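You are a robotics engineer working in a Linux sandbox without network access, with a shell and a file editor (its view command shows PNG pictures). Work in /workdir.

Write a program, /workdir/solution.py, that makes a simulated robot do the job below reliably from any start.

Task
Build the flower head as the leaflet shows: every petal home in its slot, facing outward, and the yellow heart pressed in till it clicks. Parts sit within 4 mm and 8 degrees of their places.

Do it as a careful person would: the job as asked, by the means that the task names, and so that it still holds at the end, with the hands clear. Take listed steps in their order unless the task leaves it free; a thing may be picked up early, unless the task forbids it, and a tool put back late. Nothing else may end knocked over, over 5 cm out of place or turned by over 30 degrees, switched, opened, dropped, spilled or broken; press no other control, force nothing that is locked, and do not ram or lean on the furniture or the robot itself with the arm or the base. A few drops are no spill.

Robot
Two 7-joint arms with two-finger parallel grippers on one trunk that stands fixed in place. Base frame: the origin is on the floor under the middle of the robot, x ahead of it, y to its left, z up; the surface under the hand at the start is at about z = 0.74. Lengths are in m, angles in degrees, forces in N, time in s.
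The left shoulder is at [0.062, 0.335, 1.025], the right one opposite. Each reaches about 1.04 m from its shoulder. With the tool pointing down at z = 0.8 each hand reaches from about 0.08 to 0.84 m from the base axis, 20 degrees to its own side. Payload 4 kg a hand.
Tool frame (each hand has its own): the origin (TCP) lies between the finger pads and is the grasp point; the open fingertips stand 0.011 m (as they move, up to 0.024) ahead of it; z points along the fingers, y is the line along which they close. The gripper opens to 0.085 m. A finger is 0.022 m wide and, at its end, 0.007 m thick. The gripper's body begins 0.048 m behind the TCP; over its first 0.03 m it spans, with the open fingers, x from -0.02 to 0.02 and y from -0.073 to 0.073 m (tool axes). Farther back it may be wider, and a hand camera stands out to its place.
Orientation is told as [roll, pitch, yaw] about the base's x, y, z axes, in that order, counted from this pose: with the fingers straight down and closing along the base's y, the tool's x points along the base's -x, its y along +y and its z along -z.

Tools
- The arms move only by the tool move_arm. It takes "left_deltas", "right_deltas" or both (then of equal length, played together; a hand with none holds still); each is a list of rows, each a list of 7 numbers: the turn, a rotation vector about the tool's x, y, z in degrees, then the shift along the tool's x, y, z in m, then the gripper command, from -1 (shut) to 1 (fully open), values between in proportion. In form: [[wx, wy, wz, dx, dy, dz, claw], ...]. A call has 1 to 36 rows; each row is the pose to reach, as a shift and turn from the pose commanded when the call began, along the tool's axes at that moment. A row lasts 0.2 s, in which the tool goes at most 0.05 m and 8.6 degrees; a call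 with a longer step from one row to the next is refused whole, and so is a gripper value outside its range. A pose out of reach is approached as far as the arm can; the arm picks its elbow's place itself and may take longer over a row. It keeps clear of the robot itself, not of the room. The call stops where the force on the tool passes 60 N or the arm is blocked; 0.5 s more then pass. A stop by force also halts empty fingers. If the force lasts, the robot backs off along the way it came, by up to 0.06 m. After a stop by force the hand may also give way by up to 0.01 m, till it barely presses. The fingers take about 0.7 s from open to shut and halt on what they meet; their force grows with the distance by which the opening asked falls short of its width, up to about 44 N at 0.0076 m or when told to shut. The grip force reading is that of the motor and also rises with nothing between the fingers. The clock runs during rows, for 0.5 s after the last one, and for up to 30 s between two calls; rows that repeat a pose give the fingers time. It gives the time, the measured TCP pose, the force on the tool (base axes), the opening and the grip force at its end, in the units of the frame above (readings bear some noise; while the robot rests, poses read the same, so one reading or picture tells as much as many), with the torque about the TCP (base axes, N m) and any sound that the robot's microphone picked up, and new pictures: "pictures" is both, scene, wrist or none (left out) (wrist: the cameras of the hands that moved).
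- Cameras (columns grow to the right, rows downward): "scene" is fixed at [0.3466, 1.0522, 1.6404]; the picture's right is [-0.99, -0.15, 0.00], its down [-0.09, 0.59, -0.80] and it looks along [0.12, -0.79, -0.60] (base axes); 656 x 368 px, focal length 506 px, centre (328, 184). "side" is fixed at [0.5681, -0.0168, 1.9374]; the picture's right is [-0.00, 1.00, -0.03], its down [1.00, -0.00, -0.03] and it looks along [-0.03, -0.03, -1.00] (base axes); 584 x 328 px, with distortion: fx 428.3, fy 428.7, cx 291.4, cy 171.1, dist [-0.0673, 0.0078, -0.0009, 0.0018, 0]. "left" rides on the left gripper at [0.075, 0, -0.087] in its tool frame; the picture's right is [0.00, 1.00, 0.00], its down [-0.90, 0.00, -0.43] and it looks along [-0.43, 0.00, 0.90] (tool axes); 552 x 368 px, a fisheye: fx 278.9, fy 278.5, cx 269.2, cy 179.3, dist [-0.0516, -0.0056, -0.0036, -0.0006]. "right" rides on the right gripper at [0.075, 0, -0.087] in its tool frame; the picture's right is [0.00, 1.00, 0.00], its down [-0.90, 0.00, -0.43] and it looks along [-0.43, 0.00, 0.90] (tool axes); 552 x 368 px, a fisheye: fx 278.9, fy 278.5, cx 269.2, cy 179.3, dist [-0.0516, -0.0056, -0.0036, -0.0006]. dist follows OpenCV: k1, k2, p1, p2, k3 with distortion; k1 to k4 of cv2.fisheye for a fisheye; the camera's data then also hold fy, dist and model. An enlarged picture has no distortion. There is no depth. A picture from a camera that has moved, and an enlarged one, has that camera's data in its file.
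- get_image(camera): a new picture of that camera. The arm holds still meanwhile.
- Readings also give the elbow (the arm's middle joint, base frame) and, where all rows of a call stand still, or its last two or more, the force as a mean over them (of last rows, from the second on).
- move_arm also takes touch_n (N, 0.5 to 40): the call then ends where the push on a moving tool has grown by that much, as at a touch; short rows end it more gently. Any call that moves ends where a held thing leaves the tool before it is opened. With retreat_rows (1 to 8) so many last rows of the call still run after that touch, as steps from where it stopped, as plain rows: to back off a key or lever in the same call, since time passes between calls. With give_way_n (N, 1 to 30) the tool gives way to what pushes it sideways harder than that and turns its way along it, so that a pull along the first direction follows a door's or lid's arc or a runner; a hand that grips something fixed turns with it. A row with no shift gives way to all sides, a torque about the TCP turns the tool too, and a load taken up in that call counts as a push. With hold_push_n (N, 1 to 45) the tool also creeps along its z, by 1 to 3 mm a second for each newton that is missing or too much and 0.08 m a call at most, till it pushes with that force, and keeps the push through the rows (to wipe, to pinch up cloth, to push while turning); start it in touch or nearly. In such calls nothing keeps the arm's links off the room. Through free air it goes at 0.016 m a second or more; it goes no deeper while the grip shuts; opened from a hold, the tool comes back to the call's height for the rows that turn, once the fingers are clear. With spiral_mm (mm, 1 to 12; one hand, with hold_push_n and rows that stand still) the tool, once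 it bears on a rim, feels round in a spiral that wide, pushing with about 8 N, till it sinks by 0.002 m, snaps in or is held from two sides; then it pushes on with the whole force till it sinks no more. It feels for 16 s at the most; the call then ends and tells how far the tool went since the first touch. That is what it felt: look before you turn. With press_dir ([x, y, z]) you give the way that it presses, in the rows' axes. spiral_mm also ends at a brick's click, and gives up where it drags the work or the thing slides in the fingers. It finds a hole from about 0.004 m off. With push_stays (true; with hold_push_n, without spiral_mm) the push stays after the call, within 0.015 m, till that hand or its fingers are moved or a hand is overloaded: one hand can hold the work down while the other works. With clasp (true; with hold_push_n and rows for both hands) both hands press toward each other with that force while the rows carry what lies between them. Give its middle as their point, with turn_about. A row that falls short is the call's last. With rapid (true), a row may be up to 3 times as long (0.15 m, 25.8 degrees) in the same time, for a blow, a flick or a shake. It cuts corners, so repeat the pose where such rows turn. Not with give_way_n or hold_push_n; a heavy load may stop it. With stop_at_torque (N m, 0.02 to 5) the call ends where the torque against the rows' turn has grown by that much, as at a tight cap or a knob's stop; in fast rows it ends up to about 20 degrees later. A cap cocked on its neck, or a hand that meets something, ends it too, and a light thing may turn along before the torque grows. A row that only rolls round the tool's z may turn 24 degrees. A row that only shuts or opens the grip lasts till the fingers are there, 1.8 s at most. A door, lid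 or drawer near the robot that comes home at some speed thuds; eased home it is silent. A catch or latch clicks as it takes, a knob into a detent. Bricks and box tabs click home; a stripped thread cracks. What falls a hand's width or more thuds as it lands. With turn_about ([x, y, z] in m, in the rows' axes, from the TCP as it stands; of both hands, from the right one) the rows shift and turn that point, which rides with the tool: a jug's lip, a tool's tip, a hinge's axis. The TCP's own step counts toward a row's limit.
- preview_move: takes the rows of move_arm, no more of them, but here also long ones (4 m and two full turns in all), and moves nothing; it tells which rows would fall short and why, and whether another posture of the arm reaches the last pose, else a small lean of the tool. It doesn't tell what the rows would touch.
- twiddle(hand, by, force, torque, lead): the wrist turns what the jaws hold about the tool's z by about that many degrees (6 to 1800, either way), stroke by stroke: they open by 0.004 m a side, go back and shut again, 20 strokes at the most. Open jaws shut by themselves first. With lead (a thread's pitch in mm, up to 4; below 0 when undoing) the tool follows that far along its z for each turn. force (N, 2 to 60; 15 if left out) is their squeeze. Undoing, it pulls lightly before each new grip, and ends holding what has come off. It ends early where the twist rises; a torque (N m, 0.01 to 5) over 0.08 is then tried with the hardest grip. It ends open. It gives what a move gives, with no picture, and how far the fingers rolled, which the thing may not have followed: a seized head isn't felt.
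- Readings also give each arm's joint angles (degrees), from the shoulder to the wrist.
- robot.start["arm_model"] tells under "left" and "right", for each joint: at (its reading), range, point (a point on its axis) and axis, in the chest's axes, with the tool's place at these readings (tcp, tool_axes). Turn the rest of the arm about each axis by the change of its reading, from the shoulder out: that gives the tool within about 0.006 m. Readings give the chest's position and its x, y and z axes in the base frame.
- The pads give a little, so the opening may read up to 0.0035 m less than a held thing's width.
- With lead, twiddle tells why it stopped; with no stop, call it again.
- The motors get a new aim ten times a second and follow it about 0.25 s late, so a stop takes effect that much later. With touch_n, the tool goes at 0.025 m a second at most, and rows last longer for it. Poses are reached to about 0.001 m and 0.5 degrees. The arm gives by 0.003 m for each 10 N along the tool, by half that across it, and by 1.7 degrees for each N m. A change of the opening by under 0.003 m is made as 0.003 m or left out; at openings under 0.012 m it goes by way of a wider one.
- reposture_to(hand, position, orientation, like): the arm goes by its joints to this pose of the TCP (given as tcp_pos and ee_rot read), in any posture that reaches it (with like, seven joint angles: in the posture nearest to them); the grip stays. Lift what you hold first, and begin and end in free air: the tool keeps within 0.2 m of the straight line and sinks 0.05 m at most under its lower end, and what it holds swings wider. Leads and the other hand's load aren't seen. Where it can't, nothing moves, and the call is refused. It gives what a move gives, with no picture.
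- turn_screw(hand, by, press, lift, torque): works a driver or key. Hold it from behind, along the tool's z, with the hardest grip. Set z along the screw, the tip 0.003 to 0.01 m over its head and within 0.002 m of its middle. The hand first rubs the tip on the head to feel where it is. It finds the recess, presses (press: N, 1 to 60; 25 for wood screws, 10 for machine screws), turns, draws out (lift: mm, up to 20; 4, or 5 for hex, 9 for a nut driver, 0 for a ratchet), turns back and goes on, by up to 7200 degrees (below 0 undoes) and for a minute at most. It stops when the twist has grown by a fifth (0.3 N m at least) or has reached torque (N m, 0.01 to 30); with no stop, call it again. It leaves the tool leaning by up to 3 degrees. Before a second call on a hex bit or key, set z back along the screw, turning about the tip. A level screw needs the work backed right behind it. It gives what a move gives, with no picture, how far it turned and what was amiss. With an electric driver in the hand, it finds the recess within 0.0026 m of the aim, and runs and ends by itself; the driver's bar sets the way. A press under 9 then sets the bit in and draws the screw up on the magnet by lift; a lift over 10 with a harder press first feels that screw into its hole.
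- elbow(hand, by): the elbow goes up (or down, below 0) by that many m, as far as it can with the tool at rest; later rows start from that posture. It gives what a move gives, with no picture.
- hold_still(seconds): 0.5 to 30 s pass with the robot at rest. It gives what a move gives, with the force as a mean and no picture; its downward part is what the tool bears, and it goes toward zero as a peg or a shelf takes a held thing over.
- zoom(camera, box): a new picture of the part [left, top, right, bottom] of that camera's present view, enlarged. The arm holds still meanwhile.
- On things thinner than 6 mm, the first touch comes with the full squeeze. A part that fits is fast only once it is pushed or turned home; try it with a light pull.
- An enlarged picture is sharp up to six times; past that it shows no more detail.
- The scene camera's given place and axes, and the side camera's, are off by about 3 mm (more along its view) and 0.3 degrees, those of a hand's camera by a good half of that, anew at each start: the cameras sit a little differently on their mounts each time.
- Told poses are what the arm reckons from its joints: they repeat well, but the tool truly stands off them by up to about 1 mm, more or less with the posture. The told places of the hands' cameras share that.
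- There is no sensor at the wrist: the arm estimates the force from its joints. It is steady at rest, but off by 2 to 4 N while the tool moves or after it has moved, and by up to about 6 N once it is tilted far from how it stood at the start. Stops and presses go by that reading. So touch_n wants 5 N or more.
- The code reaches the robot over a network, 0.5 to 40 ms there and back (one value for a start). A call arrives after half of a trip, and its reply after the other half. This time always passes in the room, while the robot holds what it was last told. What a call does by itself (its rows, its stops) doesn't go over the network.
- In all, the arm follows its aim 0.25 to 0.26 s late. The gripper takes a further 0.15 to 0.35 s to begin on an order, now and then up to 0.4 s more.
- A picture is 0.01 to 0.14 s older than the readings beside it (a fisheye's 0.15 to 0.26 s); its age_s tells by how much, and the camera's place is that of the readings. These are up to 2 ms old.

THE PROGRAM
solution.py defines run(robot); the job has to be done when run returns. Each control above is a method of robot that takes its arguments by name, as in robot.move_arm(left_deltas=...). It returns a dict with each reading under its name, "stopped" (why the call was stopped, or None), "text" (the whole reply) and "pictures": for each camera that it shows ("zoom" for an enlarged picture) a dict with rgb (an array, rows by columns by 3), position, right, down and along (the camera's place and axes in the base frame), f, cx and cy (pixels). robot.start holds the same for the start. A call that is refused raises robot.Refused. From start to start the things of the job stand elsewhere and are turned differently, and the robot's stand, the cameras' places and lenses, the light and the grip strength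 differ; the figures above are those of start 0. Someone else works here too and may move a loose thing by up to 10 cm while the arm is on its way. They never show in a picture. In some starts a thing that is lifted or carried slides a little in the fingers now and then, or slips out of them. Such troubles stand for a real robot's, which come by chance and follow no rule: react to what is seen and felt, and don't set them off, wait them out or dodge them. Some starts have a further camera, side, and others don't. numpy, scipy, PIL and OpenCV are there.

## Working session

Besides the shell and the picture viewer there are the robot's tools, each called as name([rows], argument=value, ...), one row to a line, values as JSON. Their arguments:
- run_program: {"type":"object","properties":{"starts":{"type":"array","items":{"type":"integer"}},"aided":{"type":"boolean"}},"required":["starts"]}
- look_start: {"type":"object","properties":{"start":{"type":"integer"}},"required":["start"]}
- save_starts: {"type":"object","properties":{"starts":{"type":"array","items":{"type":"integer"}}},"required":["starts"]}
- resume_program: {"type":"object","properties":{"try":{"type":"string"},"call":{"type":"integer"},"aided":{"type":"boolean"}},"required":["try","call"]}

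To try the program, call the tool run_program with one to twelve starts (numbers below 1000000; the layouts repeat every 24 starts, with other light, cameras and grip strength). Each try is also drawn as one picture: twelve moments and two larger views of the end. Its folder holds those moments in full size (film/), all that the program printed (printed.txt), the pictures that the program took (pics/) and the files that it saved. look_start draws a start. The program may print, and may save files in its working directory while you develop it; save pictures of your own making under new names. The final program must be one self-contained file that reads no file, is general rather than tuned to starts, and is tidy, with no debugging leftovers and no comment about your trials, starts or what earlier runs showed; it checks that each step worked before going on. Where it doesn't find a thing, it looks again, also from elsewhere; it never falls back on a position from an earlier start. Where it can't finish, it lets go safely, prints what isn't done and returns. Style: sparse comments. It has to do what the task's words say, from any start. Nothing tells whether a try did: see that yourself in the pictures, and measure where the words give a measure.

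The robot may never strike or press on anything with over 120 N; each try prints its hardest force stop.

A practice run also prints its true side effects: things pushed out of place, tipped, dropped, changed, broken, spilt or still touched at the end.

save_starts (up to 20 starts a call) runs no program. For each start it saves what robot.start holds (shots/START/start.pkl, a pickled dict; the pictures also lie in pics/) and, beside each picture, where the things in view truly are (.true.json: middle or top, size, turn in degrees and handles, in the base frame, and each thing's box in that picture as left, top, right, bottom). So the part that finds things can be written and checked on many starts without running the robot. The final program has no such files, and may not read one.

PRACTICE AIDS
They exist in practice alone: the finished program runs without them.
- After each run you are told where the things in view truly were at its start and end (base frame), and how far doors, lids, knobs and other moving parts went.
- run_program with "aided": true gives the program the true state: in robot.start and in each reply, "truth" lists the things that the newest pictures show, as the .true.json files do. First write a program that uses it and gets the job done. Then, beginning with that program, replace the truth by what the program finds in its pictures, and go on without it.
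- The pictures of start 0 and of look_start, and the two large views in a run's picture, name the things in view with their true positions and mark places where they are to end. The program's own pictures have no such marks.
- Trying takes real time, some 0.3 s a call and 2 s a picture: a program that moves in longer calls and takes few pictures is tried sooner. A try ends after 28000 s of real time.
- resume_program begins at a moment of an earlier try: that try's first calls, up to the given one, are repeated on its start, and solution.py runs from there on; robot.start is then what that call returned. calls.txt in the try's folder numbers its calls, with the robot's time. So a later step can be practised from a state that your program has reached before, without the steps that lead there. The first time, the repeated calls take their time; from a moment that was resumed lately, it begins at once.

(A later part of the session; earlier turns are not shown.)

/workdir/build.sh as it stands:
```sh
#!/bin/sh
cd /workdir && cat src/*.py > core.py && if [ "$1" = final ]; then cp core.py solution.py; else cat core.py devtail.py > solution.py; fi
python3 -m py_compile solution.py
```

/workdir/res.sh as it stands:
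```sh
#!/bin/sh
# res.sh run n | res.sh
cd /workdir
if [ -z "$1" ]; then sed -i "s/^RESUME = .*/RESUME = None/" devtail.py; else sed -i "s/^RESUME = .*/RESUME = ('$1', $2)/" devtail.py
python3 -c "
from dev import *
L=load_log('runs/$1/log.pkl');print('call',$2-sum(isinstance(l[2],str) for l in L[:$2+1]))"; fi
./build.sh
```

```bash
cd /workdir && ./res.sh 038_start21 519; ls runs | tail -20
```

```text
call 519
035_start80
035_start81
035_start83
036_start12
036_start13
036_start14
036_start15
036_start16
036_start17
036_start72
036_start78
037_start14
038_start102
038_start18
038_start19
038_start20
038_start21
038_start22
038_start23
038_start38
```

resume_program(try="038_start21", call=519)

```text
start 21: the program ran to its end; ended at 1814 s after 337 calls; force stops 0; side effects: none; picture: runs/039_start21/film.png
truly, at the start (base frame, m): flower hub middle [0.474, 0.142, 0.792], turned 148.0 degrees; large flower petal middle [0.415, 0.498, 0.75], turned -90.0 degrees; large flower petal middle [0.554, 0.459, 0.774], turned -90.0 degrees; large flower petal middle [0.667, 0.459, 0.774], turned -90.0 degrees; large flower petal middle [0.441, 0.366, 0.774], turned -90.0 degrees; large flower petal middle [0.554, 0.365, 0.774], turned -90.0 degrees; large flower petal middle [0.667, 0.365, 0.774], turned -90.0 degrees; large flower petal middle [0.666, 0.271, 0.774], turned -90.0 degrees; medium flower petal middle [0.577, -0.132, 0.783], turned -90.0 degrees; medium flower petal middle [0.576, -0.221, 0.783], turned -90.0 degrees; medium flower petal middle [0.576, -0.31, 0.783], turned -90.0 degrees; medium flower petal middle [0.831, -0.208, 0.742], turned -22.0 degrees; medium flower petal middle [0.676, -0.222, 0.783], turned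 -90.0 degrees; medium flower petal middle [0.676, -0.311, 0.783], turned -90.0 degrees; small flower petal middle [0.456, -0.194, 0.759], turned -2.0 degrees; small flower petal middle [0.573, -0.04, 0.751], turned 2.0 degrees
truly, at the end (base frame, m): flower hub middle [0.474, 0.141, 0.792], turned 148.0 degrees; large flower petal middle [0.392, 0.089, 0.833], turned -148.0 degrees; large flower petal middle [0.441, 0.232, 0.833], turned 110.0 degrees; large flower petal middle [0.543, 0.073, 0.833], turned -45.0 degrees; large flower petal middle [0.525, 0.223, 0.833], turned 58.0 degrees; large flower petal middle [0.57, 0.152, 0.833], turned 7.0 degrees; large flower petal middle [0.463, 0.044, 0.833], turned -96.0 degrees; large flower petal middle [0.382, 0.173, 0.833], turned 161.0 degrees; medium flower petal middle [0.471, 0.067, 0.849], turned -92.0 degrees; medium flower petal middle [0.537, 0.102, 0.849], turned -32.0 degrees; medium flower petal middle [0.409, 0.106, 0.849], turned -152.0 degrees; medium flower petal middle [0.539, 0.176, 0.849], turned 28.0 degrees; medium flower petal middle [0.412, 0.18, 0.849], turned 148.0 degrees; medium flower petal middle [0.476, 0.214, 0.849], turned 88.0 degrees; small flower petal middle [0.478, 0.095, 0.861], turned -86.0 degrees; small flower petal middle [0.519, 0.13, 0.861], turned -14.0 degrees
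[0] PICK left medium petal False blade 30 0 23 [0. 0. 3.] 15.2 False
[28] Setback: the medium petal isn't where it was laid.
[70] unexplained [] missing []
[70] found {3: 1, 2: 5, 1: 1} [(3, [494.0, 422.0, 765.0], [123.0, 0.0, 81.0]), (2, [422.0, -190.0, 762.0], [-2.0, 1.0, 53.0]), (2, [485.0, -331.0, 759.0], [165.0, 1.0, 62.0]), (2, [402.0, -44.0, 760.0], [-60.0, 0.0, 62.0]), (2, [608.0, 6.0, 759.0], [-89.0, 0.0, 62.0]), (1, [581.0, 289.0, 753.0], [-2.0, -1.0, -90.0]), (2, [379.0, -306.0, 760.0], [102.0, -47.0, 65.0])]
[70] PICK left medium petal False blade -45 0 50 [0.  0.  4.5] 14.8 False
[100] laid
[100] PICK left medium petal False block 0 4 44 [7.5 0.  0. ] 5.7 True
[118] hover True 0.95 108.0 [-0.9  0.  -0.2  1.3  0.2  0.4]
[123] in [ 0.5  0.1 -0.3]
[137] PICK right small petal False block 10 0 43 [6.  0.  1.5] 3.0 True
[156] hover True 1.0 38.0 [1.5 0.  0.6 0.1 0.2 0.5]
[161] in [ 0.2 -0.1 -0.3]
[165] PICK right small petal False block 0 0 62 [7.5 0.  3. ] 2.2 True
[183] hover True 0.28 82.0 [ 1.6 -0.   0.4  0.5  0.4  0.6]
[188] in [ 0.7  0.4 -0.5]
[192] PICK right small petal False block 0 0 62 [7.5 0.  3. ] 2.6 True
[210] hover True 0.93 98.0 [ 0.3  0.   0.7  0.  -0.3 -0.2]
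[215] in [-0.   0.1 -0.1]
[219] PICK left small petal False block 20 0 42 [6. 0. 0.] 4.8 True
[240] hover True 0.96 106.0 [ 3.6  0.1 -7.9  0.   3.1  0.3]
[245] in [ 0.6 -0.6  0.2]
[249]    home? True (2, 1) 1 0.96 [-1.5  0.1  1.4  0.  -0.5  0.5]
[249] PICK right small petal False block 10 8 60 [7.5 0.  0. ] 6.7 True
[272] hover True 0.91 105.0 [ 0.9  0.2 -0.5 -1.1  0.2  0.7]
[277] in [ 0.1  0.1 -0.1]
[292] PICK left heart False head 20 0 61 [ 0.   0.  -1.5] 1.8 True
[314] hover True 0.98 167.0 [ 0.9 -0.1 -2.2  0.  -0.1 -8.3]
[319] press 17 False
[320] press 25 True
[320] in [-0.2  0.1  0. ]
[333] The flower head is built.
cpu 99 calls 337 refused 1
```

```bash
cd /workdir && ./res.sh 038_start23 779
```

```text
call 779
```

resume_program(try="038_start23", call=779)

```text
start 23: the program ran to its end; ended at 2231 s after 340 calls; force stops 0; side effects: none; picture: runs/040_start23/film.png
truly, at the start (base frame, m): flower hub middle [0.571, 0.072, 0.792], turned -90.0 degrees; large flower petal middle [0.413, 0.564, 0.744], turned 34.0 degrees; large flower petal middle [0.552, 0.453, 0.774], turned -90.0 degrees; large flower petal middle [0.665, 0.453, 0.774], turned -90.0 degrees; large flower petal middle [0.438, 0.359, 0.774], turned -90.0 degrees; large flower petal middle [0.551, 0.359, 0.774], turned -90.0 degrees; large flower petal middle [0.664, 0.359, 0.774], turned -90.0 degrees; large flower petal middle [0.791, 0.393, 0.744], turned 118.0 degrees; medium flower petal middle [0.576, -0.139, 0.783], turned -90.0 degrees; medium flower petal middle [0.576, -0.228, 0.783], turned -90.0 degrees; medium flower petal middle [0.576, -0.317, 0.783], turned -90.0 degrees; medium flower petal middle [0.676, -0.139, 0.783], turned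 -90.0 degrees; medium flower petal middle [0.676, -0.228, 0.783], turned -90.0 degrees; medium flower petal middle [0.676, -0.317, 0.783], turned -90.0 degrees; small flower petal middle [0.419, -0.177, 0.757], turned -88.0 degrees; small flower petal middle [0.427, 0.098, 0.751], turned 54.0 degrees
truly, at the end (base frame, m): flower hub middle [0.545, 0.081, 0.792], turned -99.0 degrees; large flower petal middle [0.473, 0.016, 0.833], turned -138.0 degrees; large flower petal middle [0.449, 0.097, 0.833], turned 171.0 degrees; large flower petal middle [0.625, 0.026, 0.833], turned -35.0 degrees; large flower petal middle [0.638, 0.109, 0.833], turned 17.0 degrees; large flower petal middle [0.551, -0.016, 0.833], turned -86.0 degrees; large flower petal middle [0.582, 0.171, 0.833], turned 68.0 degrees; large flower petal middle [0.497, 0.166, 0.833], turned 119.0 degrees; medium flower petal middle [0.533, 0.009, 0.849], turned -99.0 degrees; medium flower petal middle [0.476, 0.055, 0.849], turned -159.0 degrees; medium flower petal middle [0.488, 0.128, 0.849], turned 141.0 degrees; medium flower petal middle [0.602, 0.035, 0.849], turned -39.0 degrees; medium flower petal middle [0.557, 0.154, 0.849], turned 81.0 degrees; medium flower petal middle [0.614, 0.107, 0.849], turned 21.0 degrees; small flower petal middle [0.499, 0.089, 0.861], turned 171.0 degrees; small flower petal middle [0.538, 0.127, 0.861], turned 99.0 degrees
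[0] PICK left heart False head 120 0 60 [0.  0.  4.5] 5.6 False
[6] Setback: the left hand didn't arrive: out of reach.
[49] Setback: the hub isn't in sight.
[90] Setback: the hub isn't in sight.
[132] Setback: the hub isn't in sight.
[173] Setback: the hub isn't in sight.
[215] Setback: the hub isn't in sight.
[255] Setback: the hub isn't in sight.
[297] Setback: the hub isn't in sight.
[338] Setback: the hub isn't in sight.
[338] Not finished: too many setbacks in a row. Seats still empty: {'large petal': 0, 'medium petal': 0, 'small petal': 0, 'heart': 1}.
cpu 57 calls 340 refused 0
```

```bash
cd /workdir && cat runs/038_start23/printed.txt | tail -40; cat showlog.py; python3 showlog.py 040_start23 0 12
```

```text
[515] PICK right small petal False block 0 0 62 [7.5 0.  3. ] 2.0 True
[534] hover True 0.74 65.0 [ 1.7  0.3  0.7 -0.2  0.8 -0. ]
[539] in [ 0.3 -0.4 -0.2]
[543] PICK left small petal False block 0 0 62 [7.5 0.  3. ] 2.0 True
[564] hover True 0.81 59.0 [-0.5 -0.1  0.1  0.  -0.1 -0.1]
[569] in [ 0.8 -0.1 -0.2]
[573] PICK left small petal False block 0 0 62 [7.5 0.  3. ] 3.4 True
[593] hover True 0.94 36.0 [ 0.5  0.  -0.5  0.   0.4 -0. ]
[598] in [ 0.8 -0.7  0.3]
[602] PICK right small petal False block 75 0 12 [3.  0.  1.5] 4.4 False
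[632] laid
[632] PICK right small petal False block 0 0 62 [7.5 0.  3. ] 2.8 True
[650] hover True 0.97 30.0 [ 0.1 -0.   0.7  0.1 -0.2  0. ]
[655] in [-0.2 -0.2 -0.2]
[659] PICK right small petal False block 75 0 7 [0. 0. 0.] 5.8 False
[687] laid
[687] PICK right small petal False block 0 0 62 [7.5 0.  3. ] 2.8 True
[703] hover True 0.94 121.0 [ 1.7  0.   1.1 -0.2  0.5  0.3]
[708] in [ 0.4 -0.2  0.2]
[723] PICK left heart False head 20 0 57 [ 0.   0.  -1.5] 1.9 True
[735] Setback: the left hand didn't arrive: stopped in row 11 (left hand): the held thing left the tool; the commanded pose is now the measured one.
[738] Setback: a part slipped out of the fingers.
[779] unexplained [] missing []
[779] found {3: 1} [(3, [518.0, 338.0, 799.0], [-70.0, 0.0, 180.0])]
[779] PICK left heart False head -180 0 0 [0.  0.  4.5] 8.3 False
[807] laid
[807] PICK left heart False head -180 0 0 [0.  0.  4.5] 8.4 False
[835] laid
[835] PICK left heart False head -180 0 0 [0.  0.  4.5] 8.4 False
[869] Setback: the heart isn't where it was laid.
[911] unexplained [] missing []
[911] found {3: 1} [(3, [437.0, -390.0, 795.0], [91.0, 0.0, 163.0])]
[911] PICK right heart False head 165 0 2 [0.  0.  4.5] 6.5 False
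[940] laid
[940] PICK right heart False head 30 0 51 [-1.5  0.  -3. ] 4.2 True
[958] hover True 0.93 176.0 [ 0.4  1.4  1.   0.1 -0.1  4.8]
[963] press 17 True
[963] in [-0.1  0.4 -0.1]
[978] The flower head is built.
cpu 204 calls 980 refused 0
from dev import *
L=load_log(f'runs/{sys.argv[1]}/log.pkl');a,b=int(sys.argv[2]),int(sys.argv[3])
for n,(name,kw,r) in list(enumerate(L))[a:b]:
    h=kw.get('hand') or kw.get('camera') or ('left' if 'left_deltas' in kw else 'right')
    if isinstance(r,str): print(n,name,h,'REFUSED',r[:150]);continue
    if name in('zoom','get_image'): print(n,name,h);continue
    o={k:v for k,v in kw.items() if k in('touch_n','hold_push_n','spiral_mm')}
    rows=kw.get(h+'_deltas');d=f"{len(rows)}r {np.round(np.array(rows[-1][3:6])*1000,1)} g{(rows[-1][6]+1)*42.5:.0f}" if rows else ''
    ex=r['text'].split('chest axes')[-1].split('\n')[1:]
    print(n,name[:4],h[0],d,o or '',np.round(np.array(r[h+'_tcp_pos'])*1000,1),r[h+'_ee_rot'],'F',r[h+'_ft_force'],'w',r[h+'_grip_width'],(r['stopped'] or '')[:90],ex or '',[ (k,r[k]) for k in r if k not in L[0][2] and 'mean force' not in k and 'allow' not in k] or '')
0 star r   [ 398.  -152.  1059.7] [0.1, 32.0, -160.7] F [-0.2, -1.9, -2.0] w 0.085   
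1 repo l   [528.4 396.4 929.9] [-0.1, 60.1, 80.1] F [-1.9, -2.6, 0.2] w 0.085   
2 move l 3r [-41.    0.   23.6] g85  [528.5 395.9 882.5] [0.0, 60.1, 80.1] F [-2.2, -3.1, 1.2] w 0.085   
3 move l 5r [-70.7   0.1  40.7] g85  [528.6 395.6 801.1] [0.0, 60.1, 80.1] F [-2.2, -3.5, 0.0] w 0.085   
4 zoom left
5 move l 1r [ 0. -0.  0.] g58  [528.6 395.6 801.2] [0.0, 60.1, 80.1] F [-2.2, -3.6, 0.0] w 0.0585   
6 move l 24r [45.5 14.  93.1] g58  [513.5 346.2 797.9] [0.2, 60.3, 161.4] F [-1.7, -0.3, 0.5] w 0.0585   [('left hand out of reach, approached as far as the arm can', 'row 13 (row 13: joint 4 at its end (1 is at the shoulder); short by 0.005 m and 6.0 degrees)')]
7 repo r   [ 250.3 -559.8 1079.9] [0.0, -0.1, 140.0] F [-0.2, -1.1, -0.6] w 0.085   
8 move r 2r [0. 0. 0.] g85  [ 250.4 -559.8 1080. ] [0.0, -0.1, 140.0] F [-0.1, -1.1, -0.5] w 0.085   
9 move l 7r [ 230.7   -0.6 -131.9] g58  [514.9 347.  806.1] [0.1, 60.2, 161.3] F [-0.9, -3.1, -1.7] w 0.0585   [('left hand out of reach, approached as far as the arm can', 'row 1 (row 1: joint 4 at its end (1 is at the shoulder); short by 0.029 m and 0.0 degrees)')]
10 repo l   [527.3  85.7 929.7] [52.4, 47.2, 174.5] F [-1.6, -1.5, 1.5] w 0.0585   
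11 repo l   [507.2  92.4 906.8] [25.2, 23.4, 162.4] F [-1.2, -7.4, 2.4] w 0.0597   
```

View /workdir/runs/040_start23/film.png

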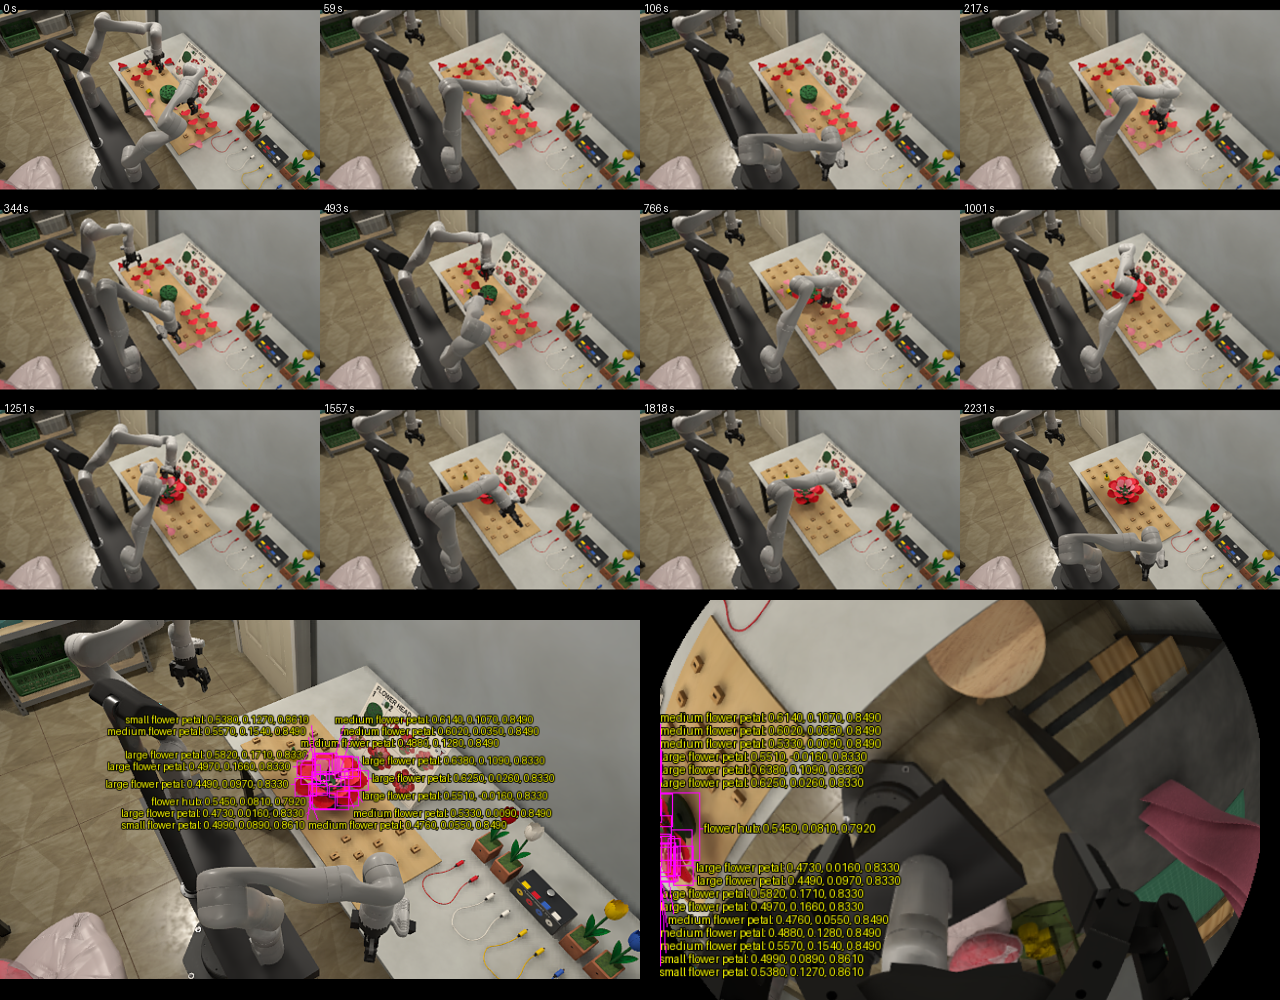

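```bash
cd /workdir && cat src/f_rig.py src/d_arms.py
```

```text
# ---------------------------------------------------------------- moving and looking

TRAVEL_LEVELS = (0.93, 1.0, 1.06, 1.12)


class Setback(Exception):
    """A step didn't go as planned, so the table has to be looked at anew."""


class NoWay(Setback):
    """A hand can't get where it should; nothing on the table has changed."""


def upright(x, y, z, lean=0, bearing=0):
    """A tool pose with the camera on the far side and the fingers leaning forward."""
    return shift(x, y, z) @ turn("ZYZ", bearing, -lean, 180) @ DOWN


def at_least(tool, level):
    return raised(tool, max(0, level - tool[2, 3]))


def routes(arm, goal, then):
    """Lists of poses with postures: straight up, across by the joints, to above the goal."""
    home = np.array([0.4, 0.27 * arm.side, 0])
    for pull, level in product((0, 0.3, 1), TRAVEL_LEVELS):
        heights = (*np.arange(level, 0.88, -0.02), 0)
        ups = ((pose := at_least(arm.aim, z), arm.nearest(pose, arm.joints)) for z in heights)
        overs = ((pose := at_least(goal, z), arm.reach(pose, goal, *then)[1]) for z in heights)
        route = [next((stop for stop in stops if stop[1] is not None), None)
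                 for stops in (ups, overs)]
        route[0] = route[0] or (arm.aim, arm.joints)
        if route[1] is None:
            return
        for n, (pose, joints) in enumerate(route[:] if pull else (), 1):
            via = at_least(moved(pose, (home - pose[:3, 3]) * [pull, pull, 0]), level + 0.03)
            route.insert(n, (via, arm.nearest(via, joints)))
        yield [stop for stop in route if stop[1] is not None]


class Rig:
    """The robot's moves and pictures, with the state of its arms kept up to date."""

    def __init__(self, robot):
        self.robot, self.world = robot, World()
        self.arms = [Arm(name, robot.start) for name in ("left", "right")]
        self.clicked = False

    def partner(self, arm):
        return self.arms[arm is self.arms[0]]

    def read(self, arm, reply, aim):
        self.clicked |= any(sound in str(reply.get("heard")) for sound in ("snap", "click"))
        for each in self.arms:
            each.read(reply)
        arm.aim = arm.tool if reply["stopped"] else aim
        if arm.held and arm.opening == 0 and arm.width < 0.3 * arm.grip.width:
            arm.held = None
            raise Setback("a part slipped out of the fingers")
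        return reply["stopped"]

    def move(self, arm, *goals, step=0.04, rest=0, **options):
        """Goes straight from goal to goal; tells why it was stopped, if it was."""
        poses = []
        for start, goal in zip((arm.aim, *goals), goals):
            delta = difference(start, goal)
            count = int(max(norm(delta[:3]) / step, np.degrees(norm(delta[3:])) / 7) + 1)
            poses += [moved(start, *np.split(delta * (n + 1) / count, 2)) for n in range(count)]
        poses += poses[-1:] * rest
        for first in range(0, len(poses), 24):
            chunk = poses[first:first + 24]
            deltas = [difference(np.eye(4), inv(arm.aim) @ pose) for pose in chunk]
            rows = [[*np.degrees(d[3:]).tolist(), *d[:3].tolist(), 2 * arm.opening / OPEN - 1]
                    for d in deltas]
            reply = self.robot.move_arm(**{f"{arm.name}_deltas": rows}, **options)
            if self.read(arm, reply, chunk[-1]):
                return reply["stopped"]
        return None

    def glide(self, arm, *goals, **options):
        """A move through free air, which has to arrive."""
        stopped = self.move(arm, *goals, **options)
        distance, angle = apart(arm.tool, goals[-1])
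        if stopped or distance > 6 * MM or angle > 4:
            raise Setback(f"the {arm.name} hand didn't arrive: {stopped or 'out of reach'}")

    def fingers(self, arm, opening):
        """Opens or shuts the fingers, and waits till they are there or bear on something."""
        arm.opening = float(opening)
        for _ in range(3):
            self.move(arm, arm.aim)
            if abs(arm.width - opening) < 1.5 * MM or (arm.width > opening and arm.squeeze > 10):
                return

    def trim(self, arm, goal):
        """A short move that also takes out what the arm has fallen short of its aim."""
        arm.aim = arm.tool
        self.glide(arm, goal, step=0.01)

    def view(self, arm, picture):
        partner = self.partner(arm)
        links = partner.forward(partner.joints)[1][:-len(HAND_BALLS), :3]
        return View(picture, arm.mount, [(a.tool, round(a.width, 3)) for a in self.arms], links)

    def look(self, arm, points=None):
        """A picture from that hand's camera, enlarged round the points if any are given."""
        if points is None:
            picture = self.robot.get_image(camera=arm.name)["pictures"][arm.name]
        else:
            axes = dict(zip(("right", "down", "along", "position"), (arm.tool @ CAMERA)[:3].T))
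            lens = View({**arm.lens, **axes}, arm.mount)
            pixels, limits = lens.project(points), np.array(lens.size[::-1])
            size = np.clip(np.ptp(pixels, axis=0).max() + 24, 92, limits.min())
            corner = np.clip((pixels.min(0) + pixels.max(0) - size) / 2, 0, limits - size)
            box = np.r_[corner, corner + size].tolist()
            picture = self.robot.zoom(camera=arm.name, box=box)["pictures"]["zoom"]
        return self.view(arm, picture)

    def obstacles(self):
        clouds = [self.world.fixed_cloud(), *(thing.cloud for thing in self.world.things)]
        return cKDTree(thin(np.concatenate(clouds), 0.008))

    def travel(self, arm, goal, *then, patient=True, opening=None):
        """Brings the tool to the goal in a posture that also suits the poses after it."""
        partner, obstacles = self.partner(arm), self.obstacles()
        for attempt in range(1 + patient):
            if attempt:
                self.park(partner)
            avoid = partner.body(partner.joints)
            for route in routes(arm, goal, then):
                postures = np.array([joints for _, joints in route])
                ahead = [arm.nearest(pose, postures[-1]) for pose in (goal, *then)]
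                postures = np.r_[postures, ahead[:1]]
                way = np.array([arm.body(q) for a, b in zip(postures, postures[1:])
                                for q in np.linspace(a, b, int(np.abs(b - a).max() / 4) + 2)])
                room = obstacles.query(way[..., :3])[0] - way[..., 3]
                needed = np.clip(room[[0, -1 if then else 0]].min(0) - 0.003, -0.01, 0.012)
                needed = np.minimum(needed, np.maximum.accumulate(room) - 0.003)
                if ball_gap(np.concatenate([*way, *map(arm.body, ahead)]), avoid) < 0.025:
                    if patient and not attempt:
                        break
                elif (room > needed).all() and self.follow(arm, route):
                    if opening and not arm.held and opening != arm.opening:
                        self.fingers(arm, opening)
                    return self.glide(arm, goal, rest=1)
        raise NoWay(f"no way for the {arm.name} hand")

    def follow(self, arm, route):
        if apart(route[0][0], arm.aim)[0] > 5 * MM:
            self.glide(arm, route[0][0])
        return all(self.swing(arm, pose, joints) for pose, joints in route[1:])

    def swing(self, arm, pose, joints, splits=3):
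        """Goes to that posture by the joints, in shorter legs where the way bends or is refused."""
        postures = np.linspace(arm.joints, joints, 5)
        way = np.array([arm.forward(posture)[0] for posture in postures])
        bend = way[:, :3, 3] - np.linspace(way[0, :3, 3], way[-1, :3, 3], 5)
        if not splits or (norm(bend, axis=1).max() < 0.15 and bend[:, 2].min() > -0.04):
            angles = Rotation.from_matrix((pose @ DOWN)[:3, :3]).as_euler("xyz", degrees=True)
            with suppress(self.robot.Refused):
                reply = self.robot.reposture_to(hand=arm.name, position=pose[:3, 3].tolist(),
                                                orientation=angles.tolist(), like=joints.tolist())
                if self.read(arm, reply, pose):
                    raise Setback(f"the {arm.name} hand was stopped: {reply['stopped']}")
                return True
        return (splits > 0 and self.swing(arm, way[2], postures[2], splits - 1)
                and self.swing(arm, pose, joints, splits - 1))

    def park(self, arm):
        place = upright(0.25, 0.56 * arm.side, 1.08, 0, 40 * arm.side)
        if apart(arm.aim, place)[0] > 0.01:
            self.travel(arm, place, patient=False)


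# ---------------------------------------------------------------- arms

UPPER_ARM, FOREARM, HAND = 0.4208, 0.3143, 0.3095
JOINT_LOW = np.array([-175, -126, -175, 2, -175, -117, -175.0])
JOINT_HIGH = np.array([175, 126, 175, 145, 175, 117, 175.0])
DOWN = turn("y", 180)
CAMERA = shift(0.075, 0, -0.087) @ turn("YZ", -25.42, 90)
PLANNING, RUNNING = 1.2, 0.5  # how much margin is asked of a posture
OPEN, FINGERTIP = 0.085, 0.0235
HAND_BALLS = np.array([[0, 0, -0.015, 0.05], [0, 0, -0.07, 0.075], [0.08, 0, -0.1, 0.03],
                       [0.012, 0, -0.15, 0.07], [0, 0, -0.21, 0.05], [0, 0, -0.26, 0.05]])
POSTS = np.array([[x, y, z, 0.05]
                  for x, y, top in ((0.06, 0.33, 1), (0.06, -0.33, 1), (-0.03, 0, 2))
                  for z in np.arange(0.72, top, 0.05)])


def zyz(axes):
    return np.degrees(np.c_[np.arctan2(axes[:, 1, 2], axes[:, 0, 2]),
                            np.arccos(np.clip(axes[:, 2, 2], -1, 1)),
                            np.arctan2(axes[:, 2, 1], -axes[:, 2, 0])])


def ball_gap(a, b):
    return (norm(a[:, None, :3] - b[:, :3], axis=2) - a[:, 3:] - b[:, 3]).min()


class Arm:
    """Kinematics and present state of one arm."""

    def __init__(self, name, start):
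        self.name, self.side = name, 1 if name == "left" else -1
        self.shoulder = np.array([0.06, 0.33 * self.side, 1.025])
        self.signs = np.array([-self.side, 1, self.side, 1, self.side, 1, self.side])
        self.lens, self.mount = start["pictures"][name], np.eye(4)
        self.read(start)
        self.aim, self.opening = self.tool, OPEN
        self.held = self.grip = None

    def read(self, reply):
        keys = "tcp_pos", "ee_rot", "joint angles", "grip_width", "gripper_force"
        position, angles, joints, self.width, self.squeeze = (
            reply[f"{self.name}_{key}"] for key in keys)
        self.tool = shift(*position) @ turn("xyz", *angles) @ DOWN
        self.joints = np.array(joints)

    def forward(self, joints):
        """The tool's pose, and balls (x, y, z, radius) round the links and the hand."""
        angles = joints * self.signs
        upper = turn("ZYZ", *angles[:3])
        fore = upper @ turn("y", angles[3])
        tool = fore @ turn("ZYZ", *angles[4:6], angles[6] + 180)
        elbow = self.shoulder + UPPER_ARM * upper[:3, 2]
        wrist = elbow + FOREARM * fore[:3, 2]
        tool[:3, 3] = wrist + HAND * tool[:3, 2]
        links = np.r_[np.linspace(self.shoulder, elbow, 8)[3:-1], np.linspace(elbow, wrist, 7)]
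        return tool, np.r_[np.c_[links, np.full(len(links), 0.058)],
                           np.c_[apply(tool, HAND_BALLS[:, :3]), HAND_BALLS[:, 3]]]

    def postures(self, tool, care):
        """Joint angles all round the elbow's circle, each with a cost; None out of reach."""
        wrist = tool[:3, 3] - HAND * tool[:3, 2]
        span = norm(wrist - self.shoulder)
        if not 0.26 < span < UPPER_ARM + FOREARM - 0.012 * care:
            return None
        axis = (wrist - self.shoulder) / span
        along = (span ** 2 + UPPER_ARM ** 2 - FOREARM ** 2) / (2 * span)
        up = unit(UP - axis * axis[2])
        swivel = np.radians(np.arange(-70, 71, 7))[:, None]
        upper = along * axis + np.sqrt(UPPER_ARM ** 2 - along ** 2) * (
            np.cos(swivel) * up + np.sin(swivel) * np.cross(up, axis))
        upper, fore = upper / UPPER_ARM, (span * axis - upper) / FOREARM
        hinge = unit(np.cross(upper, fore))
        first = zyz(np.stack([np.cross(hinge, upper), hinge, upper], 2))
        last = zyz(np.stack([np.cross(hinge, fore), hinge, fore], 1) @ tool[:3, :3] * [-1, -1, 1])
        bend = np.degrees(np.arccos((upper * fore).sum(1)))
        joints = np.concatenate([np.c_[shoulder, bend, last]
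                                 for shoulder in (first, first * [1, -1, 1] + [180, 0, 180])])
        joints = (joints * self.signs + 180) % 360 - 180
        margin = np.minimum(joints - JOINT_LOW, JOINT_HIGH - joints)
        cost = ((np.maximum(0, 22 - margin) ** 2).sum(1) / 150 + np.tile(swivel[:, 0], 2) ** 2 / 2
                + np.maximum(0, 18 - np.abs(joints[:, [1, 5]])).sum(1) / 12
                + (np.abs(joints[:, [0, 2, 4]] / 130) ** 4).sum(1) + 0.3 * (joints[:, 1] < 0)
                + np.maximum(0, span - 0.7) * 40)
        return joints, np.where(margin.min(1) < 6 * care, np.inf, cost)

    def nearest(self, tool, joints):
        """The posture for that pose that lies nearest to those joint angles."""
        options = self.postures(tool, RUNNING)
        if options is None or options[1].min() == np.inf:
            return None
        return options[0][np.argmin(options[1] + np.abs(options[0] - joints).max(1) / 10)]

    def body(self, joints):
        """Balls round the arm and what it holds."""
        tool, balls = self.forward(joints)
        if self.held is None:
            return balls
        middle = apply(tool @ inv(self.grip.settled), self.held.shape.middle)
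        return np.r_[balls, [[*middle, 0.055]]]

    def reach(self, *tools, care=RUNNING):
        """Cost and joint angles of the posture at the first pose that serves all the poses."""
        options = [self.postures(tool, care) for tool in tools]
        if any(option is None for option in options):
            return np.inf, None
        joints = options[0][0]
        costs = np.max([np.where(np.abs(q - joints).max(1) < 50 + 10 / care, c, np.inf)
                        for q, c in options], 0)
        costs += 4 * max(0, -self.side * tools[0][1, 3] - 0.12)
        trunk = np.r_[POSTS, [[*self.shoulder * [1, -1, 1], 0.09]]]
        for best in np.argsort(costs + np.abs(joints - self.joints)[:, :6].max(1) / 300)[:5:2]:
            if costs[best] < np.inf and all(
                    ball_gap(self.forward(q[best])[1], trunk) > 0.015 + 0.02 * care
                    for q, _ in options):
                return costs[best], joints[best]
        return np.inf, None


def gaps(tool, opening, cloud, offsets=np.zeros((1, 3)), enough=0.008):
    """The room between gripper and points, for each shift of the tool along its own axes."""
    centres, halves, axes = gripper_boxes(opening)
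    low, high = offsets.min(0), offsets.max(0)
    local = (cloud - tool[:3, 3]) @ tool[:3, :3]
    local = local[((local > low - [0.06, 0.095, 0.36] - enough)
                   & (local < high + [0.105, 0.095, 0.025] + enough)).all(1)]
    room = np.full(len(offsets), enough)
    for centre, half, frame in zip(centres, halves, axes) if len(local) else ():
        points, shifts = (local - centre) @ frame, offsets @ frame
        points = points[((points > shifts.min(0) - half - enough)
                         & (points < shifts.max(0) + half + enough)).all(1)]
        if len(points):
            outside = np.maximum.reduce([np.abs(points[:, k] - shifts[:, k:k + 1]) - half[k]
                                         for k in range(3)])
            room = np.minimum(room, outside.min(1))
    return room


def swept_gaps(tool, opening, cloud, offsets, way):
    """The least room along a way of further shifts."""
    return np.min([gaps(tool, opening, cloud, offsets + step) for step in way], 0)


def floor_gaps(world, tool, opening, offsets):
    corners = box_points(opening, 2).reshape(-1, 3)
    points = apply(tool, corners + offsets[:, None])
    return (points[..., 2] - world.floor(points)).min(1)


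def tightness(room, least=1 * MM):
    lack = np.maximum(0, least + 3.5 * MM - room)
    return np.where(room < least, np.inf, (lack / (2.5 * MM)) ** 2)


def tilt(tool):
    return np.degrees(np.arccos(np.clip(-tool[2, 2], -1, 1)))


def raised(tool, height):
    return moved(tool, height * UP)


def backed(tool, distance):
    return tool @ shift(z=-distance)


def facing(target, bearing, elevation, distance, off_axis, spin=0):
    """The tool pose whose camera sees the target from there, off_axis degrees below its axis."""
    line = shift(*target) @ turn("ZYZ", bearing, 90 - elevation, spin) @ shift(z=distance)
    return line @ turn("y", -off_axis) @ DOWN @ turn("z", 180) @ shift(*-CAMERA[:3, 3])
```

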